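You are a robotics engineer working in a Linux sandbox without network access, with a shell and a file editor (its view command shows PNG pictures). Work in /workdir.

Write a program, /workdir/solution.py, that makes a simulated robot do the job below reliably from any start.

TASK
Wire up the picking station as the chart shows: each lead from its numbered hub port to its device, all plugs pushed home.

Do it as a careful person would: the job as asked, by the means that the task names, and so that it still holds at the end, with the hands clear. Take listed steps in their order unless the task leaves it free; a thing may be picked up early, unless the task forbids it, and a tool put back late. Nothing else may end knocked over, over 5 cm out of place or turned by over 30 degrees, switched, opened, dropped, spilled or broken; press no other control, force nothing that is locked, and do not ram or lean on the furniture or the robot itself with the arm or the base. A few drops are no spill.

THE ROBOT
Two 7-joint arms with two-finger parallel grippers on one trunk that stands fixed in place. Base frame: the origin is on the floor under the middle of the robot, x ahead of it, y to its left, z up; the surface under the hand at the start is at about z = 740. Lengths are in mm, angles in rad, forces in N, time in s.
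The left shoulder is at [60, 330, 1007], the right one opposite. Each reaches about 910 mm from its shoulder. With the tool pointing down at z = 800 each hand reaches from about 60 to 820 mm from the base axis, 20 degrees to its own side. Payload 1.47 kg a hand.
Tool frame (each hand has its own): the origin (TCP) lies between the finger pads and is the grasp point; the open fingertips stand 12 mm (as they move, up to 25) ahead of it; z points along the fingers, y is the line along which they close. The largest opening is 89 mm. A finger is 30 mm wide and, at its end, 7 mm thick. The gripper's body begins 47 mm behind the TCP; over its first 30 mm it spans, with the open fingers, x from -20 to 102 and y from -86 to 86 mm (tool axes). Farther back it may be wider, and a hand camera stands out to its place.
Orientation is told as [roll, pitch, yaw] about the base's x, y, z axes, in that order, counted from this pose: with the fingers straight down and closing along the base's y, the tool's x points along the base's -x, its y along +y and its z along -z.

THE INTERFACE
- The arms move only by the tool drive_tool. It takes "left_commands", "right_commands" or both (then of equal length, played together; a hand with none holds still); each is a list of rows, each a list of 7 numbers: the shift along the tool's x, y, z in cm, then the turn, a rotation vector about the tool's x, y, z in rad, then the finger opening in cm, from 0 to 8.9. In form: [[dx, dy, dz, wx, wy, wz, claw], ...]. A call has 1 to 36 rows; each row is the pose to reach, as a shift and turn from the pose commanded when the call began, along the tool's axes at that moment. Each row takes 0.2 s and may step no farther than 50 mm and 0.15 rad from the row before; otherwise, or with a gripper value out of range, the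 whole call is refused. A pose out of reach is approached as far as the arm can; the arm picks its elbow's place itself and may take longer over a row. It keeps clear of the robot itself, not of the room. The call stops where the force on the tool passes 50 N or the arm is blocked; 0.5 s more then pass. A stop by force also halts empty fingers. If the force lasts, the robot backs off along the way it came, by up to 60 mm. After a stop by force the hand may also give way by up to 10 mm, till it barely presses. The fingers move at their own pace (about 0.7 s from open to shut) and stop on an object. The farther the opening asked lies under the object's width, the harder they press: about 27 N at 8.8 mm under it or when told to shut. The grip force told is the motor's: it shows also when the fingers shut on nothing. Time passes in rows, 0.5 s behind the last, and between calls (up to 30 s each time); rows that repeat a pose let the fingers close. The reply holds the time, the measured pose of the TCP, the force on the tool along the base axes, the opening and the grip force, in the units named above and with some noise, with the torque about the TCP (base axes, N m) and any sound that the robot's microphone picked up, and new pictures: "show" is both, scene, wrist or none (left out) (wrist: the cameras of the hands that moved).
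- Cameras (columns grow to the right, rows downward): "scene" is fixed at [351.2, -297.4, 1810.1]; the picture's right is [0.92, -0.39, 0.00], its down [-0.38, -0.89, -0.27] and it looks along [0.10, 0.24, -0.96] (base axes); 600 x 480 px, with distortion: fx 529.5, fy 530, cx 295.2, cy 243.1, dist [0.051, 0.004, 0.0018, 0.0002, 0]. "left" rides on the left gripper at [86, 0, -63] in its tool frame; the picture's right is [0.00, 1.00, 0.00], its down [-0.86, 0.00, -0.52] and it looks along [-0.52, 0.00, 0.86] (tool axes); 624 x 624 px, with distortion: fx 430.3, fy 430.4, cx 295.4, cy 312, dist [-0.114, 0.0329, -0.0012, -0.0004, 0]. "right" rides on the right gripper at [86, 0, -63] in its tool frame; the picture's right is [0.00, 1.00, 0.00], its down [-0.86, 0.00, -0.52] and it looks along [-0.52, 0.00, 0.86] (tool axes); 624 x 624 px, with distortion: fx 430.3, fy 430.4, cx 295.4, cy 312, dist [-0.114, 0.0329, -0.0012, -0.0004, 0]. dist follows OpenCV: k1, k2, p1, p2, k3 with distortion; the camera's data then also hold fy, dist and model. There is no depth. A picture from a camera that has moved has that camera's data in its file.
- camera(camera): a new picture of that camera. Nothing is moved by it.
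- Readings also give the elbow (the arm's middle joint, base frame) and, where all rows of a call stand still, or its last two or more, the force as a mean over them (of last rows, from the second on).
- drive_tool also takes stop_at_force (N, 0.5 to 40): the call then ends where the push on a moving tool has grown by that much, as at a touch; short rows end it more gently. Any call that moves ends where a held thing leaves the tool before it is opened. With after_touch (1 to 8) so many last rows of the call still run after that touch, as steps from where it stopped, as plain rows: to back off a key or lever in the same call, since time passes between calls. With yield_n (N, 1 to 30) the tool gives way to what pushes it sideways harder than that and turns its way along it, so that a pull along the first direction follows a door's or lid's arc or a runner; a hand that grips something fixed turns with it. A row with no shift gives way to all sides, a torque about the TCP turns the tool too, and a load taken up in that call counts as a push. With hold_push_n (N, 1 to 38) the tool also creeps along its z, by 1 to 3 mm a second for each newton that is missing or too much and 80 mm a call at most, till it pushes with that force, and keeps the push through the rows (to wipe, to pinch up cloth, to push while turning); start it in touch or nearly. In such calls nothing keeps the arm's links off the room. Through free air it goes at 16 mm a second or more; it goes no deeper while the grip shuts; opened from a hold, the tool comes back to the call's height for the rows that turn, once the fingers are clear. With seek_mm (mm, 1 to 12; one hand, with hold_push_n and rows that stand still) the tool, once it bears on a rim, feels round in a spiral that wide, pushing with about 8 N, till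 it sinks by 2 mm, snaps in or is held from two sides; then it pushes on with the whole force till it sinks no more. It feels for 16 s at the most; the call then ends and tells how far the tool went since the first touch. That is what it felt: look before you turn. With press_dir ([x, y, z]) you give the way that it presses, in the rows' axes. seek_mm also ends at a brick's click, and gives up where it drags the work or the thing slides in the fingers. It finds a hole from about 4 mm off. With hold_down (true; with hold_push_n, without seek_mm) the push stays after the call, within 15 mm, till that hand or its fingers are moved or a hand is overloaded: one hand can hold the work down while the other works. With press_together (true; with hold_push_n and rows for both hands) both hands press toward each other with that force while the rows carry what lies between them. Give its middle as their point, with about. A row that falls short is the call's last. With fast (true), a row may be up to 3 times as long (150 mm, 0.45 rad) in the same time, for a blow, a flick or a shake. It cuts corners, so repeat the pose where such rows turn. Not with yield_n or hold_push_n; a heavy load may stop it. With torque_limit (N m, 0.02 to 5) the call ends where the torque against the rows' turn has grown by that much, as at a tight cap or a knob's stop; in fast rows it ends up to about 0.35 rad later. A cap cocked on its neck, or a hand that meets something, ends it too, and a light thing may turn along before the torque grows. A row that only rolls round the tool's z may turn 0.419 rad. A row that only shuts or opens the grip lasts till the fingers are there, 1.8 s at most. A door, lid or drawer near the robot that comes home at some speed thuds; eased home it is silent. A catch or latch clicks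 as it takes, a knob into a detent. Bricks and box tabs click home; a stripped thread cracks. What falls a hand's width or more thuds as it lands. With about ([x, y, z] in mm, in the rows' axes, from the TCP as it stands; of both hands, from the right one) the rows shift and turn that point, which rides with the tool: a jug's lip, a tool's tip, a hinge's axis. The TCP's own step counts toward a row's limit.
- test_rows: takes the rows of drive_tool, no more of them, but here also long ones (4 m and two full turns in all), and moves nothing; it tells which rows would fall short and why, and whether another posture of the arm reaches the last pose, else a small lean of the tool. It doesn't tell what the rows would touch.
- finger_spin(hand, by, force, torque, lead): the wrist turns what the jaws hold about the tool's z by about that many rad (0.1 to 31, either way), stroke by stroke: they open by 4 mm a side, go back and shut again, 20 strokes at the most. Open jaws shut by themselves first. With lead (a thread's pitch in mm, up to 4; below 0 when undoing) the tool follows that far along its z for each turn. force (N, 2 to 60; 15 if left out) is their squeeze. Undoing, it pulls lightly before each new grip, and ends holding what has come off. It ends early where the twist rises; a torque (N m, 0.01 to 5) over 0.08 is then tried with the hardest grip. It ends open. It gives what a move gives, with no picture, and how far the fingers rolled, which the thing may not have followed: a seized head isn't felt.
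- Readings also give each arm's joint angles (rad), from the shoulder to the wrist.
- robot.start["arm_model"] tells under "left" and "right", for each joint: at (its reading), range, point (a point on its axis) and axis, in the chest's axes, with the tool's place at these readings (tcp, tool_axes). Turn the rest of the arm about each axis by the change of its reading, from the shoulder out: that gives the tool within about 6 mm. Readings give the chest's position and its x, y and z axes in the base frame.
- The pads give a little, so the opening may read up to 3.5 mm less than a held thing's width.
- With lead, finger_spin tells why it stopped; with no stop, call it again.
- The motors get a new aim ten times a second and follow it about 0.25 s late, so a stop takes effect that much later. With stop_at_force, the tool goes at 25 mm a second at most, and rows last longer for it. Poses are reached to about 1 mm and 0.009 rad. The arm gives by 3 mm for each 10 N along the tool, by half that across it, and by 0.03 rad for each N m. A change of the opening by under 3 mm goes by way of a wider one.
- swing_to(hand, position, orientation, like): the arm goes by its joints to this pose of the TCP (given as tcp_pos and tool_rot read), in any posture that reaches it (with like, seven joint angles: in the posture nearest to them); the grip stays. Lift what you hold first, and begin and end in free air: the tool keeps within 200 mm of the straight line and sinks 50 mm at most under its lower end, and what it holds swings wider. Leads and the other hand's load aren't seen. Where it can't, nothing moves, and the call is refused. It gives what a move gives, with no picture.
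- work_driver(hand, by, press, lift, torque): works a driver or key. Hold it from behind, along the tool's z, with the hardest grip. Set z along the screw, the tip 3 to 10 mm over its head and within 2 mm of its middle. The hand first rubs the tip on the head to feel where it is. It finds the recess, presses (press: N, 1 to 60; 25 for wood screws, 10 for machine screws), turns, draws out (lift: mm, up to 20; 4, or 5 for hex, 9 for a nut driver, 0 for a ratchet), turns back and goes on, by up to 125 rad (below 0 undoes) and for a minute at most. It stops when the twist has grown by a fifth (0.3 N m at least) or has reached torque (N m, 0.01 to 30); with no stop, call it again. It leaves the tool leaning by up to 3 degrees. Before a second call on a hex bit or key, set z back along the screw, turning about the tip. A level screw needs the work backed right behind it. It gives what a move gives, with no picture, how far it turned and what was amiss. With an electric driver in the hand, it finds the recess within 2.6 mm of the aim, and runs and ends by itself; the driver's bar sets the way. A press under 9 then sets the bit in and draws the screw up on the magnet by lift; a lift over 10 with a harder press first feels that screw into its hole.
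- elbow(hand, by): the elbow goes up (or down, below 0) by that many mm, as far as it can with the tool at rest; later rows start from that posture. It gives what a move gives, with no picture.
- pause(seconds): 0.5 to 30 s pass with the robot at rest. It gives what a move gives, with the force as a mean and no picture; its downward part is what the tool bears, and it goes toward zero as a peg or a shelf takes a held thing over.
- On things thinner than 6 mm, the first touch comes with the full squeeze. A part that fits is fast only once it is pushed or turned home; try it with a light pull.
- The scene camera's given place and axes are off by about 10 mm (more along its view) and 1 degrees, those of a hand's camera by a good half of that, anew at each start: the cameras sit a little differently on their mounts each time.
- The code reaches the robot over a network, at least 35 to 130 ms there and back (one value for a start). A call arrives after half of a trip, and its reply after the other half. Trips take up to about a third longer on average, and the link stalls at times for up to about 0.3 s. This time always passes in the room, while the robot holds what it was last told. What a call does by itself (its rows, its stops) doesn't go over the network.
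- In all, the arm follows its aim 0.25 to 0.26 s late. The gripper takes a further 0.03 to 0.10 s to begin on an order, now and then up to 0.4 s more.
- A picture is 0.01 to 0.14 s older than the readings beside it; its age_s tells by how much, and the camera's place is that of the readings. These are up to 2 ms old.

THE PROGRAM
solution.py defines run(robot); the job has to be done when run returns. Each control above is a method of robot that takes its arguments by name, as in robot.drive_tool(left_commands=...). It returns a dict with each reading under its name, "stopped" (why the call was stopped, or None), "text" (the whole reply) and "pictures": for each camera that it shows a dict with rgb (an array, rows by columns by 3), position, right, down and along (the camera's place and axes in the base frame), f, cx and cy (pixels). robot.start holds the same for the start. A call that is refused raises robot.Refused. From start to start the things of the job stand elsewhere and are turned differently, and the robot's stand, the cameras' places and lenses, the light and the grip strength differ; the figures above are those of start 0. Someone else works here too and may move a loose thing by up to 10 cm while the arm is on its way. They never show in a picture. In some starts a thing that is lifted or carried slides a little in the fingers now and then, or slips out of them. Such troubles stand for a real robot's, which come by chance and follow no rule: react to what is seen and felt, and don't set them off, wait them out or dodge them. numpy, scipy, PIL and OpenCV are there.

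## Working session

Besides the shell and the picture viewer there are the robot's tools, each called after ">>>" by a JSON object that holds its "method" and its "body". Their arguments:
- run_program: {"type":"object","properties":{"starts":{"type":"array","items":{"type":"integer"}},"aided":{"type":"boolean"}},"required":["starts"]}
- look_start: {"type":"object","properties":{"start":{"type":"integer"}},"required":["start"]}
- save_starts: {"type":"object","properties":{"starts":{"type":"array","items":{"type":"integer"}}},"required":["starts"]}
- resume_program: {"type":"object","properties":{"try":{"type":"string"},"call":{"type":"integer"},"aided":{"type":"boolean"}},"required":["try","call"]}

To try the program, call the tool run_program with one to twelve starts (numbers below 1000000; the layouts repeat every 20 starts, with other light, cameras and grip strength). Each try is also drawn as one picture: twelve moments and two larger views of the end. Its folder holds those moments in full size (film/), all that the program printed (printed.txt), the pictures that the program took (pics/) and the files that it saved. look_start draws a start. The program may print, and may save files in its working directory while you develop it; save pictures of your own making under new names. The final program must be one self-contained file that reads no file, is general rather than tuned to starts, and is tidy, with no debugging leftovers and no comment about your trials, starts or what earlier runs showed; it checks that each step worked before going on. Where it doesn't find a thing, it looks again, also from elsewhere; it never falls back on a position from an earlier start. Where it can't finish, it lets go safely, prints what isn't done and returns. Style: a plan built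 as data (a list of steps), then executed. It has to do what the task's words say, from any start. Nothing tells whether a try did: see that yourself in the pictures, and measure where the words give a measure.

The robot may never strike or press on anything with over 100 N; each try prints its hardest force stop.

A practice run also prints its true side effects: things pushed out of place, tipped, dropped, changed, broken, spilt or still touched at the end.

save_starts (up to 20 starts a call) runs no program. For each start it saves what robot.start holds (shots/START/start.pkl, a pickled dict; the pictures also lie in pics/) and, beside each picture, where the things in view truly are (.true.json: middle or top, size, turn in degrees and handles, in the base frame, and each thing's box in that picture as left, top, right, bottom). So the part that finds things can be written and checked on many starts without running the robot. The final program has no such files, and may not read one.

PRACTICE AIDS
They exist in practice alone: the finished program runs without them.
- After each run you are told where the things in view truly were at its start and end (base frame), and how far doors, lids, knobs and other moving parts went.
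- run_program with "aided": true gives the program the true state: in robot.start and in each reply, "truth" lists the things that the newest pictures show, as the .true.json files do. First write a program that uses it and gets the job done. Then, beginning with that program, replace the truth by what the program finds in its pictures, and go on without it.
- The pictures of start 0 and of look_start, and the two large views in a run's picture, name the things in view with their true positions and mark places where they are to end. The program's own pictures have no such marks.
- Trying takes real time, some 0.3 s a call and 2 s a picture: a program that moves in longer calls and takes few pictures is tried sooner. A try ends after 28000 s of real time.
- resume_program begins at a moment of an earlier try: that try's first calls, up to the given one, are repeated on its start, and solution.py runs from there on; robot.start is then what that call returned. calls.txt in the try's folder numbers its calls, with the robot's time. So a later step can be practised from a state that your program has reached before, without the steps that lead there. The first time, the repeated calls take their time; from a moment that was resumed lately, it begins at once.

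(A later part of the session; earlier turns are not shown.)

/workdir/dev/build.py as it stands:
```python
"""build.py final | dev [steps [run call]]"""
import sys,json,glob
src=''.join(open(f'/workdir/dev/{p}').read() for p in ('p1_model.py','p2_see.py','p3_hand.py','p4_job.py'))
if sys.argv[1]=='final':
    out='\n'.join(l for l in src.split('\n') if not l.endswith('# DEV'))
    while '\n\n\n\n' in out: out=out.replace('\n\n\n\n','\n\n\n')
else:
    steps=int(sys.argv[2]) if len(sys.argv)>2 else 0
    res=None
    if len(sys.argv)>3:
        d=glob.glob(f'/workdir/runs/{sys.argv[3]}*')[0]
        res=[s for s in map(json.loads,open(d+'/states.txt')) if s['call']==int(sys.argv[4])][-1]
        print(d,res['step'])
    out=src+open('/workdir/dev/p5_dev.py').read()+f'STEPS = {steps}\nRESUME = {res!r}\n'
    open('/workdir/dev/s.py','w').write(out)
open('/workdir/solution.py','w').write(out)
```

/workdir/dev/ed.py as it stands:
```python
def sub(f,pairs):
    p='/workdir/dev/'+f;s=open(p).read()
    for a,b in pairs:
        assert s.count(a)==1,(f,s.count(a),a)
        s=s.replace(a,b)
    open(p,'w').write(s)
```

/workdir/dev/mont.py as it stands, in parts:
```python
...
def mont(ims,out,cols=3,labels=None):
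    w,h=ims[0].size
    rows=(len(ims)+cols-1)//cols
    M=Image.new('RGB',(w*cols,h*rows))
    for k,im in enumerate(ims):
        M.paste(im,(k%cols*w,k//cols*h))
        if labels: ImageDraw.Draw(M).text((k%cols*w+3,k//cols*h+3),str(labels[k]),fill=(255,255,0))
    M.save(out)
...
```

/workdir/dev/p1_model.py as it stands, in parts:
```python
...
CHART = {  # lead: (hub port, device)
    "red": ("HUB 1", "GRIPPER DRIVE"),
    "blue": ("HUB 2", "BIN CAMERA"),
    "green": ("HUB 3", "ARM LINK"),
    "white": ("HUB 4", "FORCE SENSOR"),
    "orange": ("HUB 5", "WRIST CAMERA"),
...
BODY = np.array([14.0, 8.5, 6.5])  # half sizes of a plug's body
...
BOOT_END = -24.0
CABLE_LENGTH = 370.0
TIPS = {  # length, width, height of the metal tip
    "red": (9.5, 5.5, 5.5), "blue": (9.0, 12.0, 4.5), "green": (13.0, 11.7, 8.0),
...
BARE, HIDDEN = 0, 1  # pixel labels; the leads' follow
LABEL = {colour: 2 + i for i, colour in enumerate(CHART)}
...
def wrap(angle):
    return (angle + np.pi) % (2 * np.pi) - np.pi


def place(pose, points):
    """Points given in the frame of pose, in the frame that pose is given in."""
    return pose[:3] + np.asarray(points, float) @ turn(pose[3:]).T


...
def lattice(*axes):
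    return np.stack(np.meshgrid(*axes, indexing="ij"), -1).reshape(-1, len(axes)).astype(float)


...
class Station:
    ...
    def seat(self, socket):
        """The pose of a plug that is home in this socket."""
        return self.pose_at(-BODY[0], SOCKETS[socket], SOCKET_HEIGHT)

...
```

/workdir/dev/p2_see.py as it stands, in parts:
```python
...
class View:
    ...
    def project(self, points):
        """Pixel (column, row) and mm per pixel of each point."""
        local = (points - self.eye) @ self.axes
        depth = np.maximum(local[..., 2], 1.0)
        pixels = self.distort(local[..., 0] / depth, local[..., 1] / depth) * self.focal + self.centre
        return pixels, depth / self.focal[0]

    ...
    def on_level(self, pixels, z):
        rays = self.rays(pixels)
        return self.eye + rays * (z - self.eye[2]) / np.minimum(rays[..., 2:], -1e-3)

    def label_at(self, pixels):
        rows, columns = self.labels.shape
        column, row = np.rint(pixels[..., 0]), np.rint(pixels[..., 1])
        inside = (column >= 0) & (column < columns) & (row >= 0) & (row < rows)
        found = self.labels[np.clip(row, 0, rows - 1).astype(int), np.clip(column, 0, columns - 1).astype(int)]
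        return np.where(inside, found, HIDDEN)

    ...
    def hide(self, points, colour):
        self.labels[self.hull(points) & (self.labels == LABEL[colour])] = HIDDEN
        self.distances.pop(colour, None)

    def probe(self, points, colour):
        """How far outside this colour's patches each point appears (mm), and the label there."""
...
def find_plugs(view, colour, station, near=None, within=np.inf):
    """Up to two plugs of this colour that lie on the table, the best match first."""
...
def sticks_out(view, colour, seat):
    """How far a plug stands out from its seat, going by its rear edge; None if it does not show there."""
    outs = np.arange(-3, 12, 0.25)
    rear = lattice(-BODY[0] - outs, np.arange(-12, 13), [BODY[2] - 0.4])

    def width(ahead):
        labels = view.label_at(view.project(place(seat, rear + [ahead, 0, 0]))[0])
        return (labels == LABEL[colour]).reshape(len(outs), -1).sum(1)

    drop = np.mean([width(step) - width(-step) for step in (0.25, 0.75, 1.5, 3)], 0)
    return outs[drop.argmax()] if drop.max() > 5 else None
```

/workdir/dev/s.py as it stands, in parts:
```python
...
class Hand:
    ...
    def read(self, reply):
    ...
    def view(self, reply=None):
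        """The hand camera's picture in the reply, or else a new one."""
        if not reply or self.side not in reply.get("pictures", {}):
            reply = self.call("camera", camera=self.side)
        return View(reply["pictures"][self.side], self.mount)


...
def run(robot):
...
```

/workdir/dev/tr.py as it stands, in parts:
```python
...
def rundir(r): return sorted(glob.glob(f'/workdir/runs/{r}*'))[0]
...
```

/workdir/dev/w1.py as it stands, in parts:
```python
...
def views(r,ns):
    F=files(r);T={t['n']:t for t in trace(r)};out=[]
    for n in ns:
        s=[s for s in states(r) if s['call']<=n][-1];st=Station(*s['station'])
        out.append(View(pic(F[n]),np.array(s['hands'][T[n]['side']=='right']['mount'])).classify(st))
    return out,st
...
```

View /workdir/v/a.png

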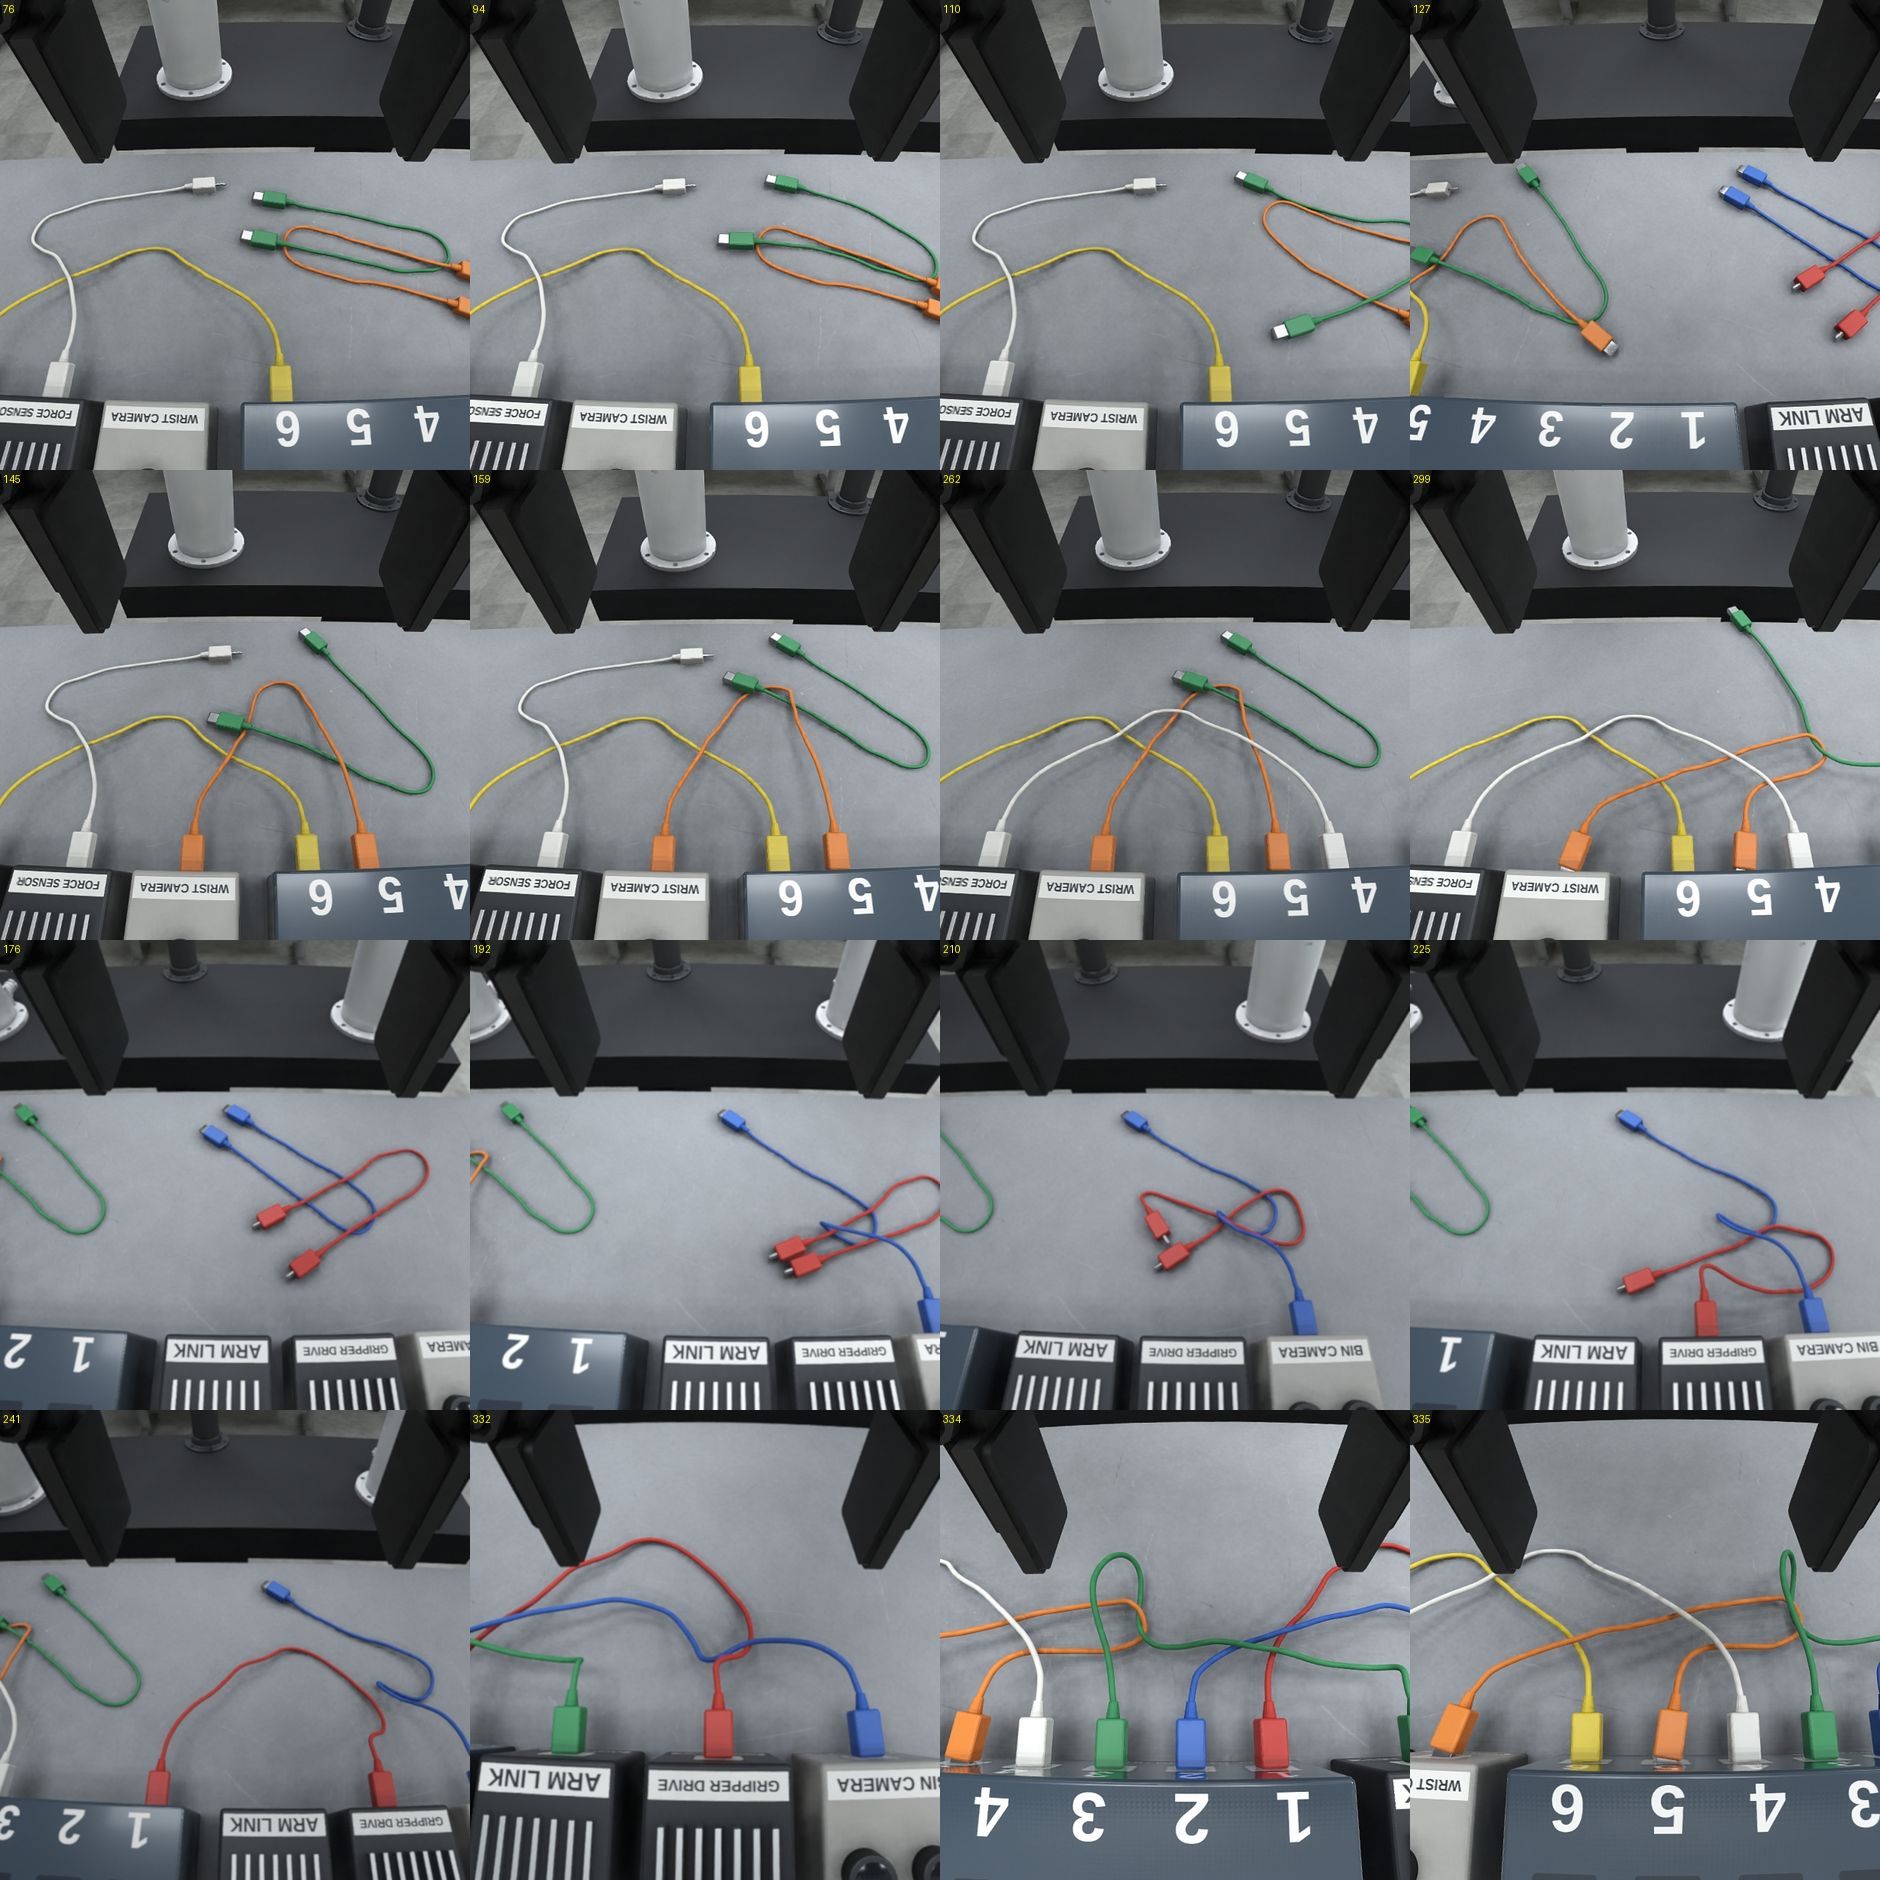

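```bash
cd /workdir/dev; cat w1.py mont.py; mkdir -p old15; cp p*.py old15/; cat >> p2_see.py <<'E'
E
python3 - <<'E'
from ed import sub
sub('p2_see.py',[('''    return outs[drop.argmax()] if drop.max() > 5 else None
''','''    return outs[drop.argmax()] if drop.max() > 5 else None


# ---------------------------------------------------------------- following cables

STRIDE = 4.0
BENDS = np.array([-0.5, -0.28, -0.12, 0, 0.12, 0.28, 0.5])  # from one stride to the next


def follow_cable(view, plug, other_end, station):
    """A point for each mm from the plug to the lead's other end, as if all lay on the table; or None."""
    ends = [place(pose, [BOOT_END - 2, 0, 0]) for pose in (plug.pose, other_end)]
    start, goal = view.on_level(view.project(np.array(ends))[0], station.table + CABLE_RADIUS)
    paths, headings, costs = start[None, None], plug.pose[5:] + np.pi, np.zeros(1)
    least, best = 45.0, None
    for length in np.arange(STRIDE, 1.4 * CABLE_LENGTH, STRIDE):
        parents = np.repeat(np.arange(len(costs)), len(BENDS))
        headings = (headings[:, None] + BENDS).ravel()
        points = paths[parents, -1] + STRIDE * np.c_[np.cos(headings), np.sin(headings), 0 * headings]
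        distance, label = view.probe(points, plug.colour)
        astray = np.clip(distance + 1.3, 0, np.where(label == BARE, 4, 1.5))
        costs = (costs[:, None] + 4 * BENDS ** 2).ravel() + astray
        order = costs.argsort()
        cells = np.rint(np.c_[points[:, :2] / 1.5, wrap(headings) / 0.25])[order]
        kept = order[np.sort(np.unique(cells, axis=0, return_index=True)[1])[:300]]
        paths = np.concatenate([paths[parents[kept]], points[kept, None]], 1)
        headings, costs = headings[kept], costs[kept]
        there = np.linalg.norm(paths[:, -1] - goal, axis=1) < 6
        totals = np.where(there, costs + abs(length - CABLE_LENGTH) / 8, np.inf)
        if totals.min() < least:
            least, best = totals.min(), paths[totals.argmin()]
    follow_cable.cost = least  # DEV
    return None if best is None else np.concatenate(np.linspace(best[:-1], best[1:], 4, endpoint=False, axis=1))


def passes_under(view, cable, colour):
    """How many mm along the cable it goes under a lead of this colour, each time that it does."""
    covered = view.label_at(view.project(cable)[0]) == LABEL[colour]
    runs = ndimage.find_objects(ndimage.label(ndimage.binary_closing(covered, np.ones(4)))[0])
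    return [(run.start + run.stop) // 2 for run, in runs if run.stop - run.start > 1]
''')])
sub('p1_model.py',[('CABLE_LENGTH = 370.0\n','CABLE_LENGTH, CABLE_RADIUS = 370.0, 2.0\n')])
E
python3 build.py dev
```

```text
from s import *
from tr import *
from t1 import draw
import sys,mont
def views(r,ns):
    F=files(r);T={t['n']:t for t in trace(r)};out=[]
    for n in ns:
        s=[s for s in states(r) if s['call']<=n][-1];st=Station(*s['station'])
        out.append(View(pic(F[n]),np.array(s['hands'][T[n]['side']=='right']['mount'])).classify(st))
    return out,st
if __name__=='__main__':
    V,st=views(sys.argv[1],[int(a) for a in sys.argv[3:]]);c=sys.argv[2]
    P=[p for p in measure_plugs(V[:3],c,st,find_plugs(V[0],c,st)[0].pose)]
    print([(p.pose,p.misfit) for p in P])
    ims=[Image.fromarray(draw(v,P,l)) for l in (0,1) for v in V]
    mont.mont([i.resize((470,470)) for i in ims],'../v/a.png',len(V))
import sys
from PIL import Image, ImageDraw
def mont(ims,out,cols=3,labels=None):
    w,h=ims[0].size
    rows=(len(ims)+cols-1)//cols
    M=Image.new('RGB',(w*cols,h*rows))
    for k,im in enumerate(ims):
        M.paste(im,(k%cols*w,k//cols*h))
        if labels: ImageDraw.Draw(M).text((k%cols*w+3,k//cols*h+3),str(labels[k]),fill=(255,255,0))
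    M.save(out)
if __name__=='__main__':
    out,cols,size=sys.argv[1],int(sys.argv[2]),int(sys.argv[3])
    ims=[]
    for f in sys.argv[4:]:
        im=Image.open(f).convert('RGB')
        if im.size[0]==im.size[1]: im=im.rotate(180)
        ims.append(im.resize((size,size*im.size[1]//im.size[0]),Image.LANCZOS))
    mont(ims,out,cols,[f.split('/')[-1] for f in sys.argv[4:]])
```

```bash
cd /workdir/dev; cat > w6.py <<'E'
from w1 import *
import re,time,pickle
OWN={s:c for c,ss in CHART.items() for s in ss}
def cases(r):
    seated={};out=[];sock=None
    for l in open(rundir(r)+'/printed.txt'):
        m=re.match(r"== wire \('(\w+)'",l)
        if m: colour=m[1]
        m=re.match(r"  grip ([A-Z0-9 ]+?) (left|right)",l)
        if m: sock=m[1]
        if re.match(r"  (pushed|sought).* snap",l): seated[sock]=OWN[sock]
        m=re.match(r"  overview #(\d+) \w",l)
        if m: out.append((int(m[1]),colour,dict(seated)))
    return out
def load(r,n,seated):
    V,st=views(r,[n]);v=V[0]
    for socket,c in seated.items():
        v.hide(place(st.seat(socket),lattice((BOOT_END - 2, BODY[0]), (-11.5, 11.5), (-9.5, 9.5))),c)
    return v,st
def pict(v,cable,marks=()):
    im=cv2.resize(v.rgb,None,fx=1.5,fy=1.5,interpolation=cv2.INTER_CUBIC)
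    if cable is not None:
        px=(v.project(cable)[0]+0.5)*1.5-0.5
        for p in px[::3]: im[int(np.clip(round(p[1]),0,935)),int(np.clip(round(p[0]),0,935))]=(0,0,0)
        for m in marks: cv2.circle(im,tuple(px[m].round().astype(int).tolist()),9,(255,0,255),1)
    return Image.fromarray(im[::-1,::-1][280:860]).resize((624,387),Image.LANCZOS)
if __name__=='__main__':
    ims=[];labs=[]
    for r in sys.argv[1:]:
        for n,c,seated in cases(r):
            v,st=load(r,n,seated);P=find_plugs(v,c,st)
            ends=[st.seat(s) for s in CHART[c] if s in seated]+[p.pose for p in P[1:]]
            if not P or not ends: print(r,n,c,'no ends');continue
            t=time.time();cable=follow_cable(v,P[0],ends[0],st);t=time.time()-t
            U={} if cable is None else {o:passes_under(v,cable,o) for o in CHART if o!=c}
            U={o:u for o,u in U.items() if u}
            done=[o for o in CHART if all(s in seated for s in CHART[o])]
            print(r,n,c,None if cable is None else len(cable),round(follow_cable.cost,1),{o+'*'*(o in done):u for o,u in U.items()},'%.2fs'%t)
            if cable is None or U:
                ims.append(pict(v,cable,sum(U.values(),[])));labs.append(f'{r} {n} {c} {U}')
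    for k in range(0,len(ims),15): mont.mont(ims[k:k+15],f'../v/c{k//15}.png',3,labs[k:k+15])
    print(len(ims))
E
python3 w6.py 014_start43 014_start45 014_start58 015_start52 015_start65 015_start57 015_start78
```

```text
014_start43 28 yellow 384 5.6 {} 0.24s
014_start43 46 yellow 384 6.0 {} 0.22s
014_start43 64 yellow 372 3.1 {} 0.23s
014_start43 102 orange no ends
014_start43 106 orange 384 5.4 {} 0.23s
014_start43 125 orange 364 4.9 {} 0.23s
014_start43 160 red 380 12.3 {'blue': [323]} 0.23s
014_start43 177 red 380 11.7 {'blue': [304]} 0.23s
014_start43 194 red 380 15.2 {'blue': [299]} 0.24s
014_start43 210 red 380 17.7 {'blue': [279, 372]} 0.23s
014_start43 226 red 368 14.7 {'blue': [177, 286]} 0.23s
014_start43 248 blue 392 8.5 {} 0.23s
014_start43 264 blue None 45.0 {} 0.23s
014_start43 285 green 388 29.3 {} 0.23s
014_start43 302 green 372 19.9 {} 0.23s
014_start43 322 white None 45.0 {} 0.23s
014_start43 342 white None 45.0 {} 0.23s
014_start45 29 yellow 380 4.6 {} 0.23s
014_start45 47 yellow 392 6.1 {} 0.24s
014_start45 68 orange 436 12.7 {} 0.23s
014_start45 80 orange 380 4.5 {} 0.23s
014_start45 103 orange 368 4.7 {} 0.23s
014_start45 140 red 380 11.2 {'blue': [296]} 0.23s
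014_start45 158 red 384 8.3 {'blue': [289]} 0.23s
014_start45 171 red 384 9.2 {'blue': [99]} 0.23s
014_start45 189 red 384 10.1 {'blue': [177]} 0.23s
014_start45 207 red 360 11.8 {'blue': [144]} 0.23s
014_start45 226 blue 388 25.1 {'red*': [94, 245]} 0.23s
014_start45 240 blue 388 26.2 {'red*': [11, 170, 288]} 0.23s
014_start45 257 blue None 45.0 {} 0.23s
014_start45 271 blue 352 17.1 {'red*': [88]} 0.23s
014_start45 289 blue 336 18.8 {} 0.23s
014_start45 310 green 392 22.3 {} 0.23s
014_start45 331 green 388 22.8 {} 0.23s
014_start45 352 green None 45.0 {} 0.23s
014_start45 373 white None 45.0 {} 0.23s
014_start45 392 white None 45.0 {} 0.23s
014_start58 50 yellow 388 5.3 {} 0.23s
014_start58 70 yellow 364 3.6 {} 0.33s
014_start58 92 orange 384 5.3 {} 0.24s
014_start58 114 orange None 45.0 {} 0.27s
014_start58 154 red None 45.0 {} 0.38s
014_start58 165 red 380 26.9 {} 0.44s
014_start58 183 red 368 6.3 {} 0.46s
014_start58 202 blue 380 19.2 {} 0.23s
014_start58 220 blue 368 12.8 {} 0.23s
014_start58 240 green 388 26.3 {} 0.23s
014_start58 260 green None 45.0 {} 0.24s
014_start58 279 white None 45.0 {} 0.23s
014_start58 299 white None 45.0 {} 0.28s
014_start58 319 white None 45.0 {} 0.23s
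014_start58 337 white 412 36.9 {'orange*': [51, 187]} 0.23s
015_start52 28 yellow 380 4.7 {} 0.23s
015_start52 44 yellow 372 3.8 {} 0.24s
015_start52 61 white None 45.0 {} 0.23s
015_start52 112 orange 384 8.1 {'green': [26]} 0.23s
015_start52 127 orange None 45.0 {} 0.23s
015_start52 160 white None 45.0 {} 0.23s
015_start52 176 blue 388 33.1 {'red': [131, 187, 225, 283]} 0.23s
015_start52 192 red None 45.0 {} 0.23s
015_start52 210 red 140 41.3 {'blue': [41]} 0.23s
015_start52 225 red 376 18.5 {'blue': [104]} 0.29s
015_start52 241 blue None 45.0 {} 0.23s
015_start52 262 green 392 13.6 {'orange*': [34]} 0.24s
015_start52 282 green 392 15.2 {'orange*': [96]} 0.23s
015_start52 299 green None 45.0 {} 0.23s
015_start65 31 yellow 384 5.2 {} 0.23s
015_start65 51 yellow 392 6.4 {} 0.24s
015_start65 70 white None 45.0 {} 0.23s
015_start65 91 orange 384 5.5 {} 0.23s
015_start65 115 orange None 45.0 {} 0.23s
015_start65 136 white None 45.0 {} 0.23s
015_start65 145 white None 45.0 {} 0.23s
015_start65 164 blue 388 21.2 {'red': [137]} 0.23s
015_start65 183 red 380 23.1 {'blue': [85, 152, 307]} 0.23s
015_start65 202 red 380 23.1 {'blue': [79, 239, 304]} 0.23s
015_start65 221 red 364 19.9 {'blue': [82, 146, 283]} 0.22s
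015_start65 241 blue None 45.0 {} 0.23s
015_start65 264 green 384 26.2 {} 0.22s
015_start65 286 green None 45.0 {} 0.27s
015_start57 31 yellow 384 5.4 {} 0.23s
015_start57 50 yellow 372 3.8 {} 0.23s
015_start57 60 yellow 372 4.0 {} 0.24s
015_start57 71 yellow 372 3.5 {} 0.25s
015_start57 90 white None 45.0 {} 0.23s
015_start57 115 orange 384 5.6 {} 0.24s
015_start57 136 orange None 45.0 {} 0.38s
015_start57 156 white None 45.0 {} 0.30s
015_start57 166 white None 45.0 {} 0.23s
015_start57 186 blue 384 18.0 {} 0.23s
015_start57 206 red 384 7.1 {} 0.24s
015_start57 225 red 364 8.8 {} 0.23s
015_start57 245 blue 368 12.1 {} 0.23s
015_start57 262 green 392 21.9 {} 0.23s
015_start57 284 green None 45.0 {} 0.24s
015_start78 47 yellow 384 5.3 {} 0.23s
015_start78 63 yellow 376 3.3 {} 0.23s
015_start78 81 white None 45.0 {} 0.23s
015_start78 104 orange 380 5.1 {} 0.22s
015_start78 124 orange None 45.0 {} 0.22s
015_start78 144 white None 45.0 {} 0.22s
015_start78 163 blue 384 20.5 {} 0.22s
015_start78 183 red None 45.0 {} 0.22s
015_start78 201 red 368 7.8 {} 0.23s
015_start78 219 blue 368 11.6 {} 0.23s
015_start78 241 green 384 23.2 {} 0.23s
015_start78 258 green None 45.0 {} 0.23s
59
```

View /workdir/v/c0.png

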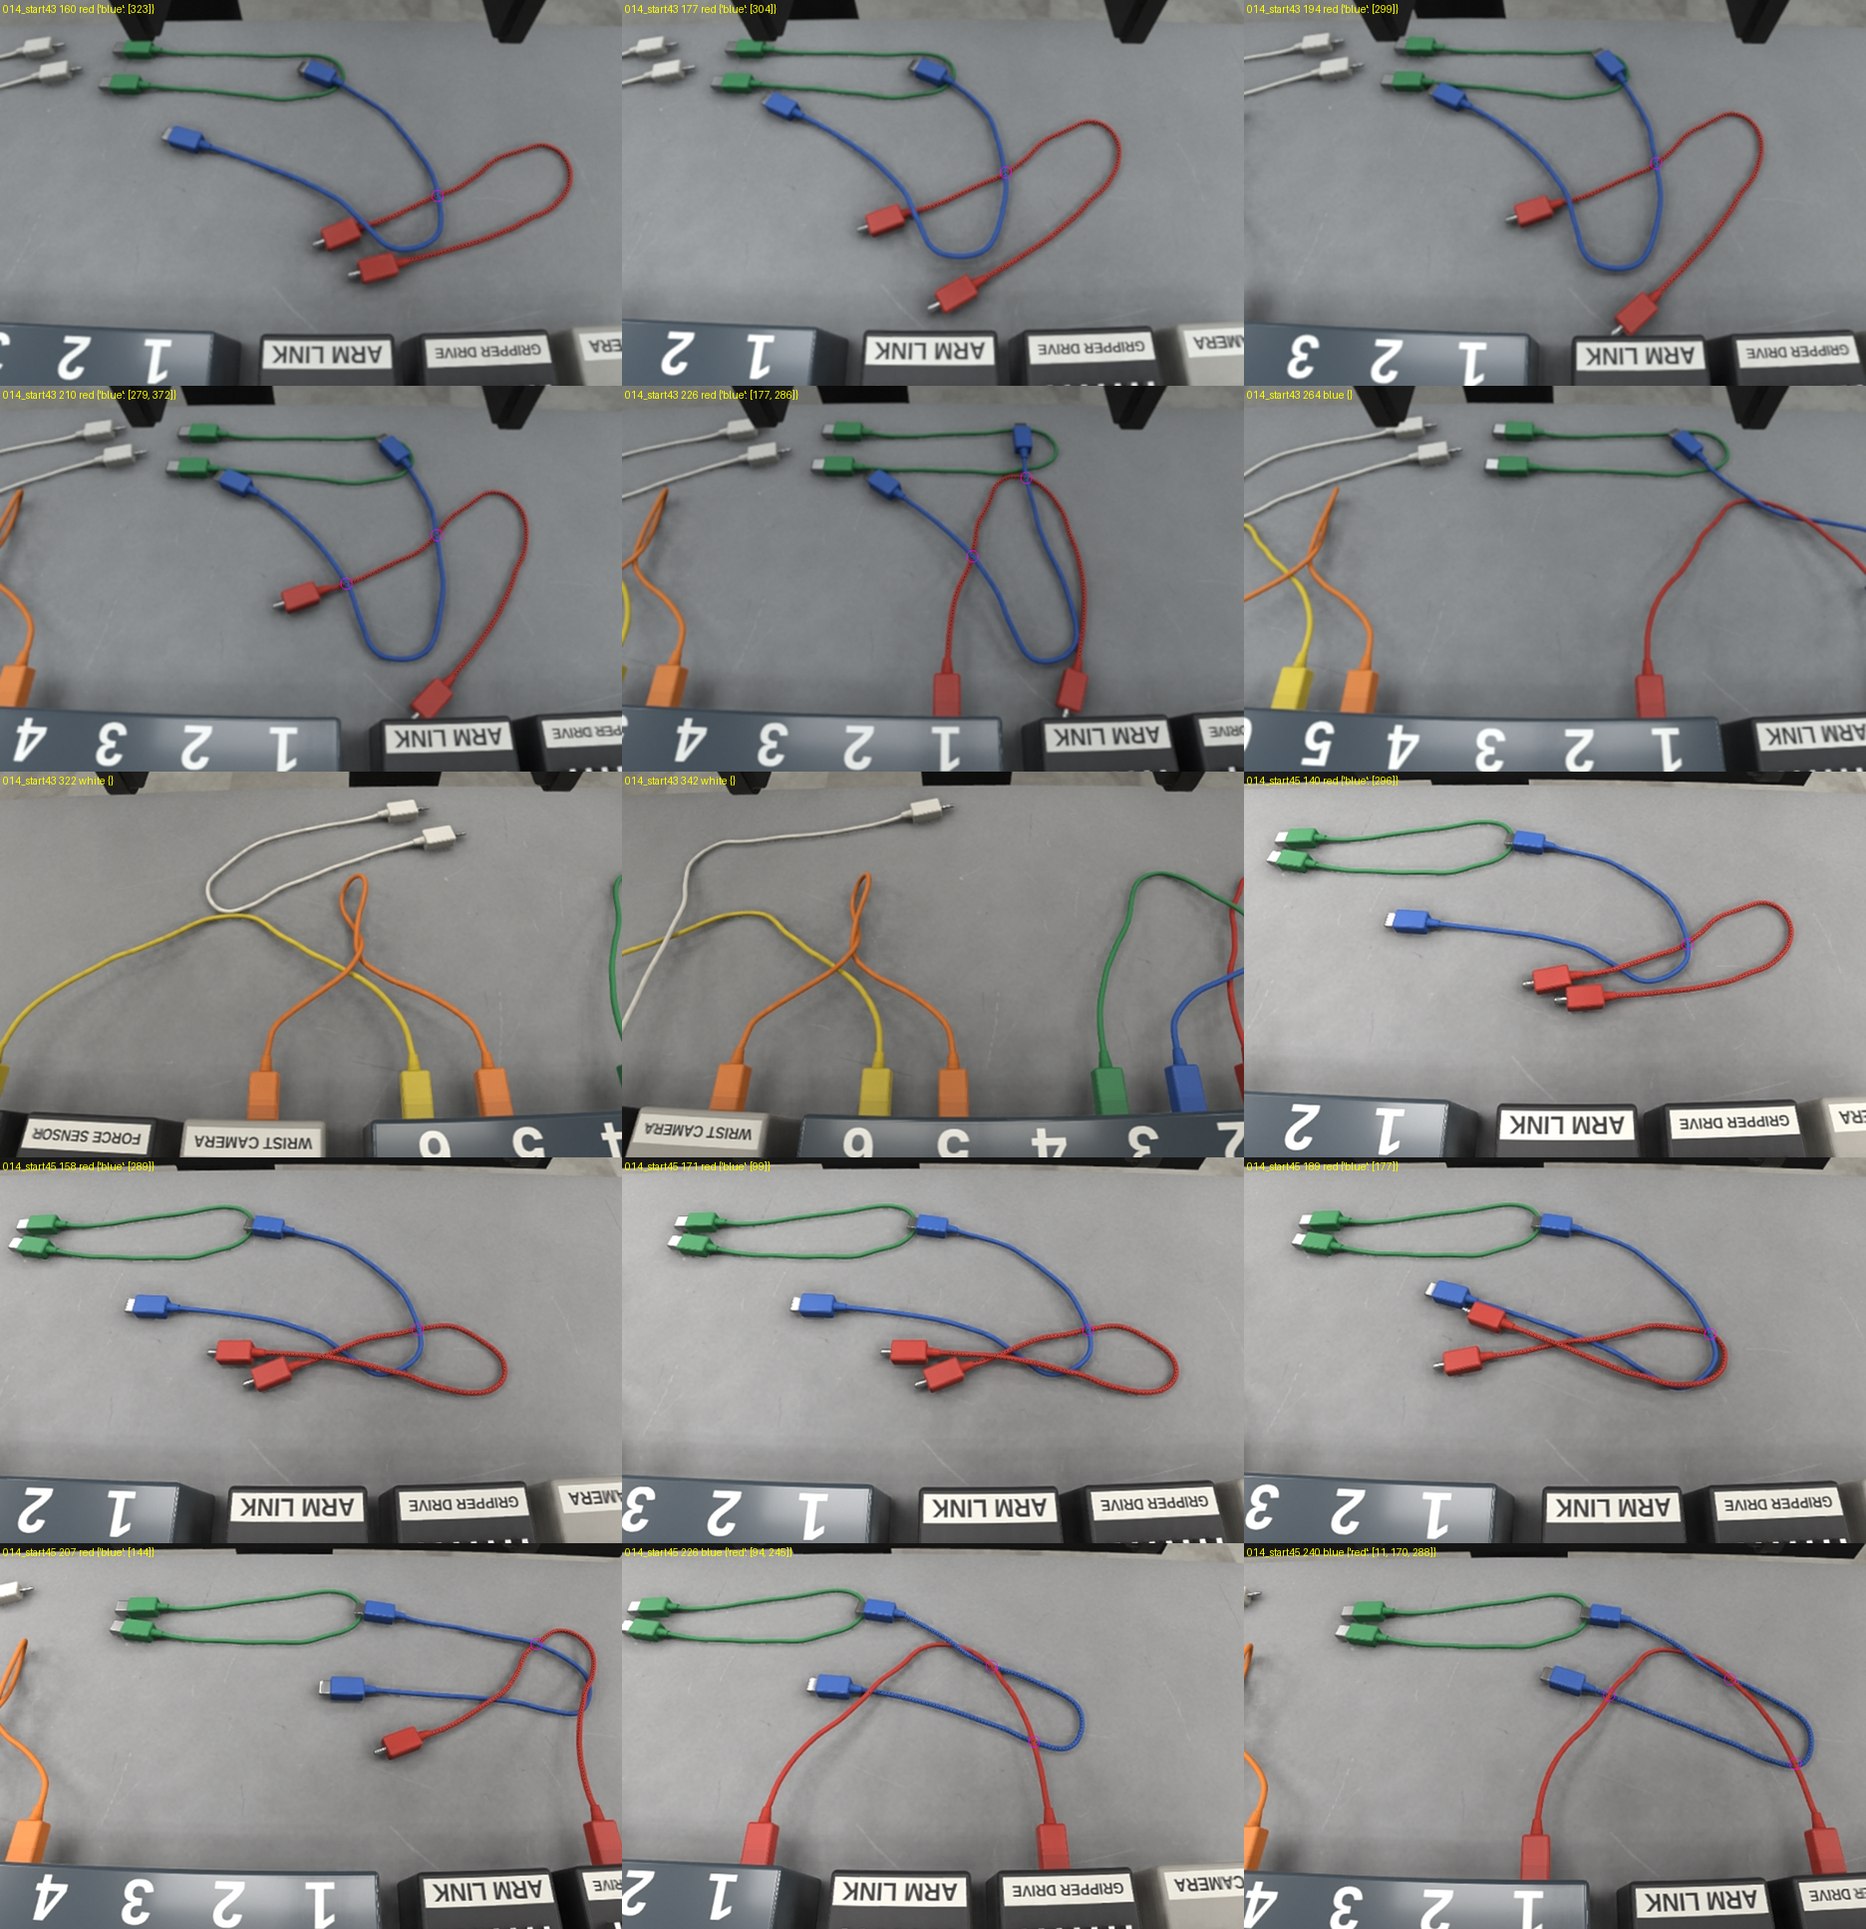

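```bash
cd /workdir/dev; cat > w7.py <<'E'
from w6 import *
PAL=np.array([(128,128,128),(0,0,0),(255,0,0),(0,0,255),(0,200,0),(255,255,255),(255,140,0),(255,255,0)],np.uint8)
ims=[]
for a in sys.argv[1:]:
    r,n=a.split(':');n=int(n);V,st=views(r,[n]);v=V[0]
    for im in (v.rgb,PAL[v.labels]): ims.append(Image.fromarray(im[::-1,::-1][190:570]).resize((936,570),Image.NEAREST))
mont.mont(ims,'../v/b.png',2)
E
python3 w7.py 014_start58:337 015_start52:192 015_start65:136
```

```text
(no output)
```

View /workdir/v/b.png

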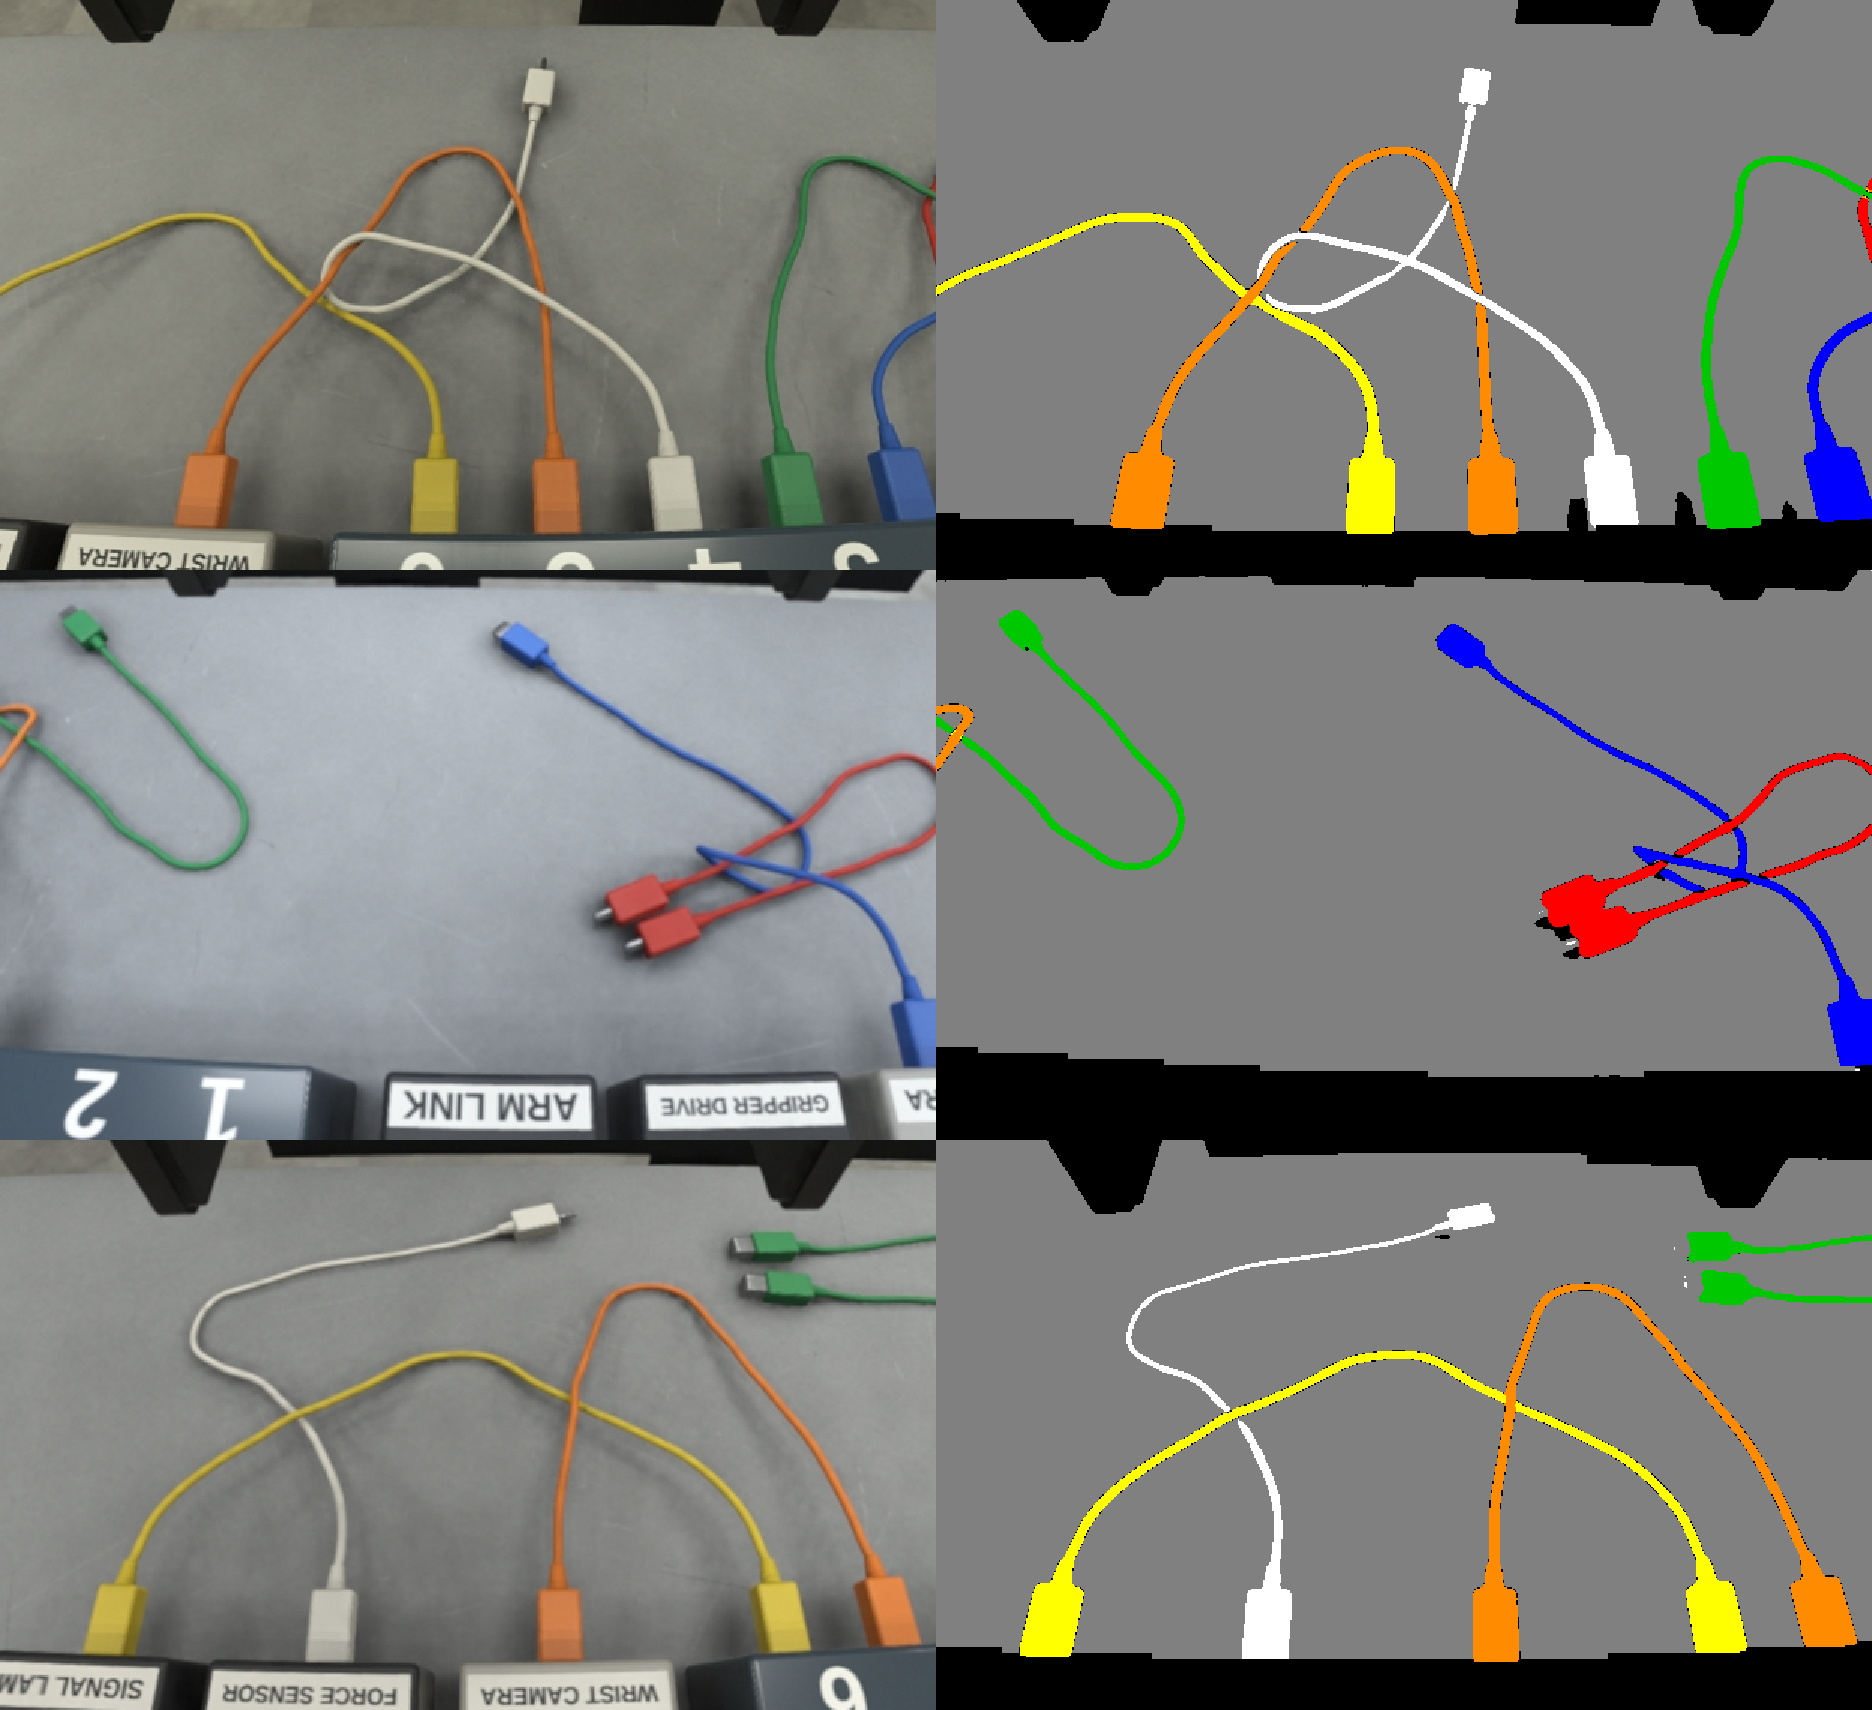

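```bash
cd /workdir/dev; python3 - <<'E'
s=open('p2_see.py').read()
i=s.index('def follow_cable'); j=s.index('def passes_under')
s=s[:i]+'''def follow_cable(view, plug, other_end, station):
    """A point for each mm from the plug's front to that of the other end, as if all lay on the table; or None."""
    axis = lattice(np.arange(BODY[0], BOOT_END - 3, -1), [0], [0])
    first, last = (view.on_level(view.project(place(pose, axis))[0], station.table + CABLE_RADIUS)
                   for pose in (plug.pose, other_end))
    paths, headings, costs = first[None, -1:], plug.pose[5:] + np.pi, np.zeros(1)
    least, best = 50.0, None
    for length in np.arange(STRIDE, 1.3 * CABLE_LENGTH, STRIDE):
        parents = np.repeat(np.arange(len(costs)), len(BENDS))
        headings = (headings[:, None] + BENDS).ravel()
        points = paths[parents, -1] + STRIDE * np.c_[np.cos(headings), np.sin(headings), 0 * headings]
        distance, label = view.probe(points, plug.colour)
        astray = np.minimum(np.interp(distance, [-2, -0.1, 1, 4], [0, 0.15, 1.5, 4]), np.where(label == BARE, 4, 1.5))
        costs = (costs[:, None] + 3 * BENDS ** 2).ravel() + astray
        order = costs.argsort()
        cells = np.rint(np.c_[points[:, :2] / 1.5, wrap(headings) / 0.25])[order]
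        kept = order[np.sort(np.unique(cells, axis=0, return_index=True)[1])[:300]]
        paths = np.concatenate([paths[parents[kept]], points[kept, None]], 1)
        headings, costs = headings[kept], costs[kept]
        there = np.linalg.norm(paths[:, -1] - last[-1], axis=1) < 5
        totals = np.where(there, costs + abs(length - CABLE_LENGTH) / 4, np.inf)
        if totals.min() < least:
            least, best = totals.min(), np.r_[paths[totals.argmin()], last[-1:]]
    follow_cable.cost = least  # DEV
    if best is None:
        return None
    return np.concatenate([first[:-1], *np.linspace(best[:-1], best[1:], 4, endpoint=False, axis=1), last[::-1]])


'''+s[j:]
open('p2_see.py','w').write(s)
E
python3 build.py dev; python3 w6.py 014_start43 014_start45 014_start58 015_start52 015_start65 015_start57 015_start78 | awk '{$NF=""; print}' | grep -v " [0-9]\.[0-9] {} $" | column -c 200
```

```text
bash: column: command not found
```

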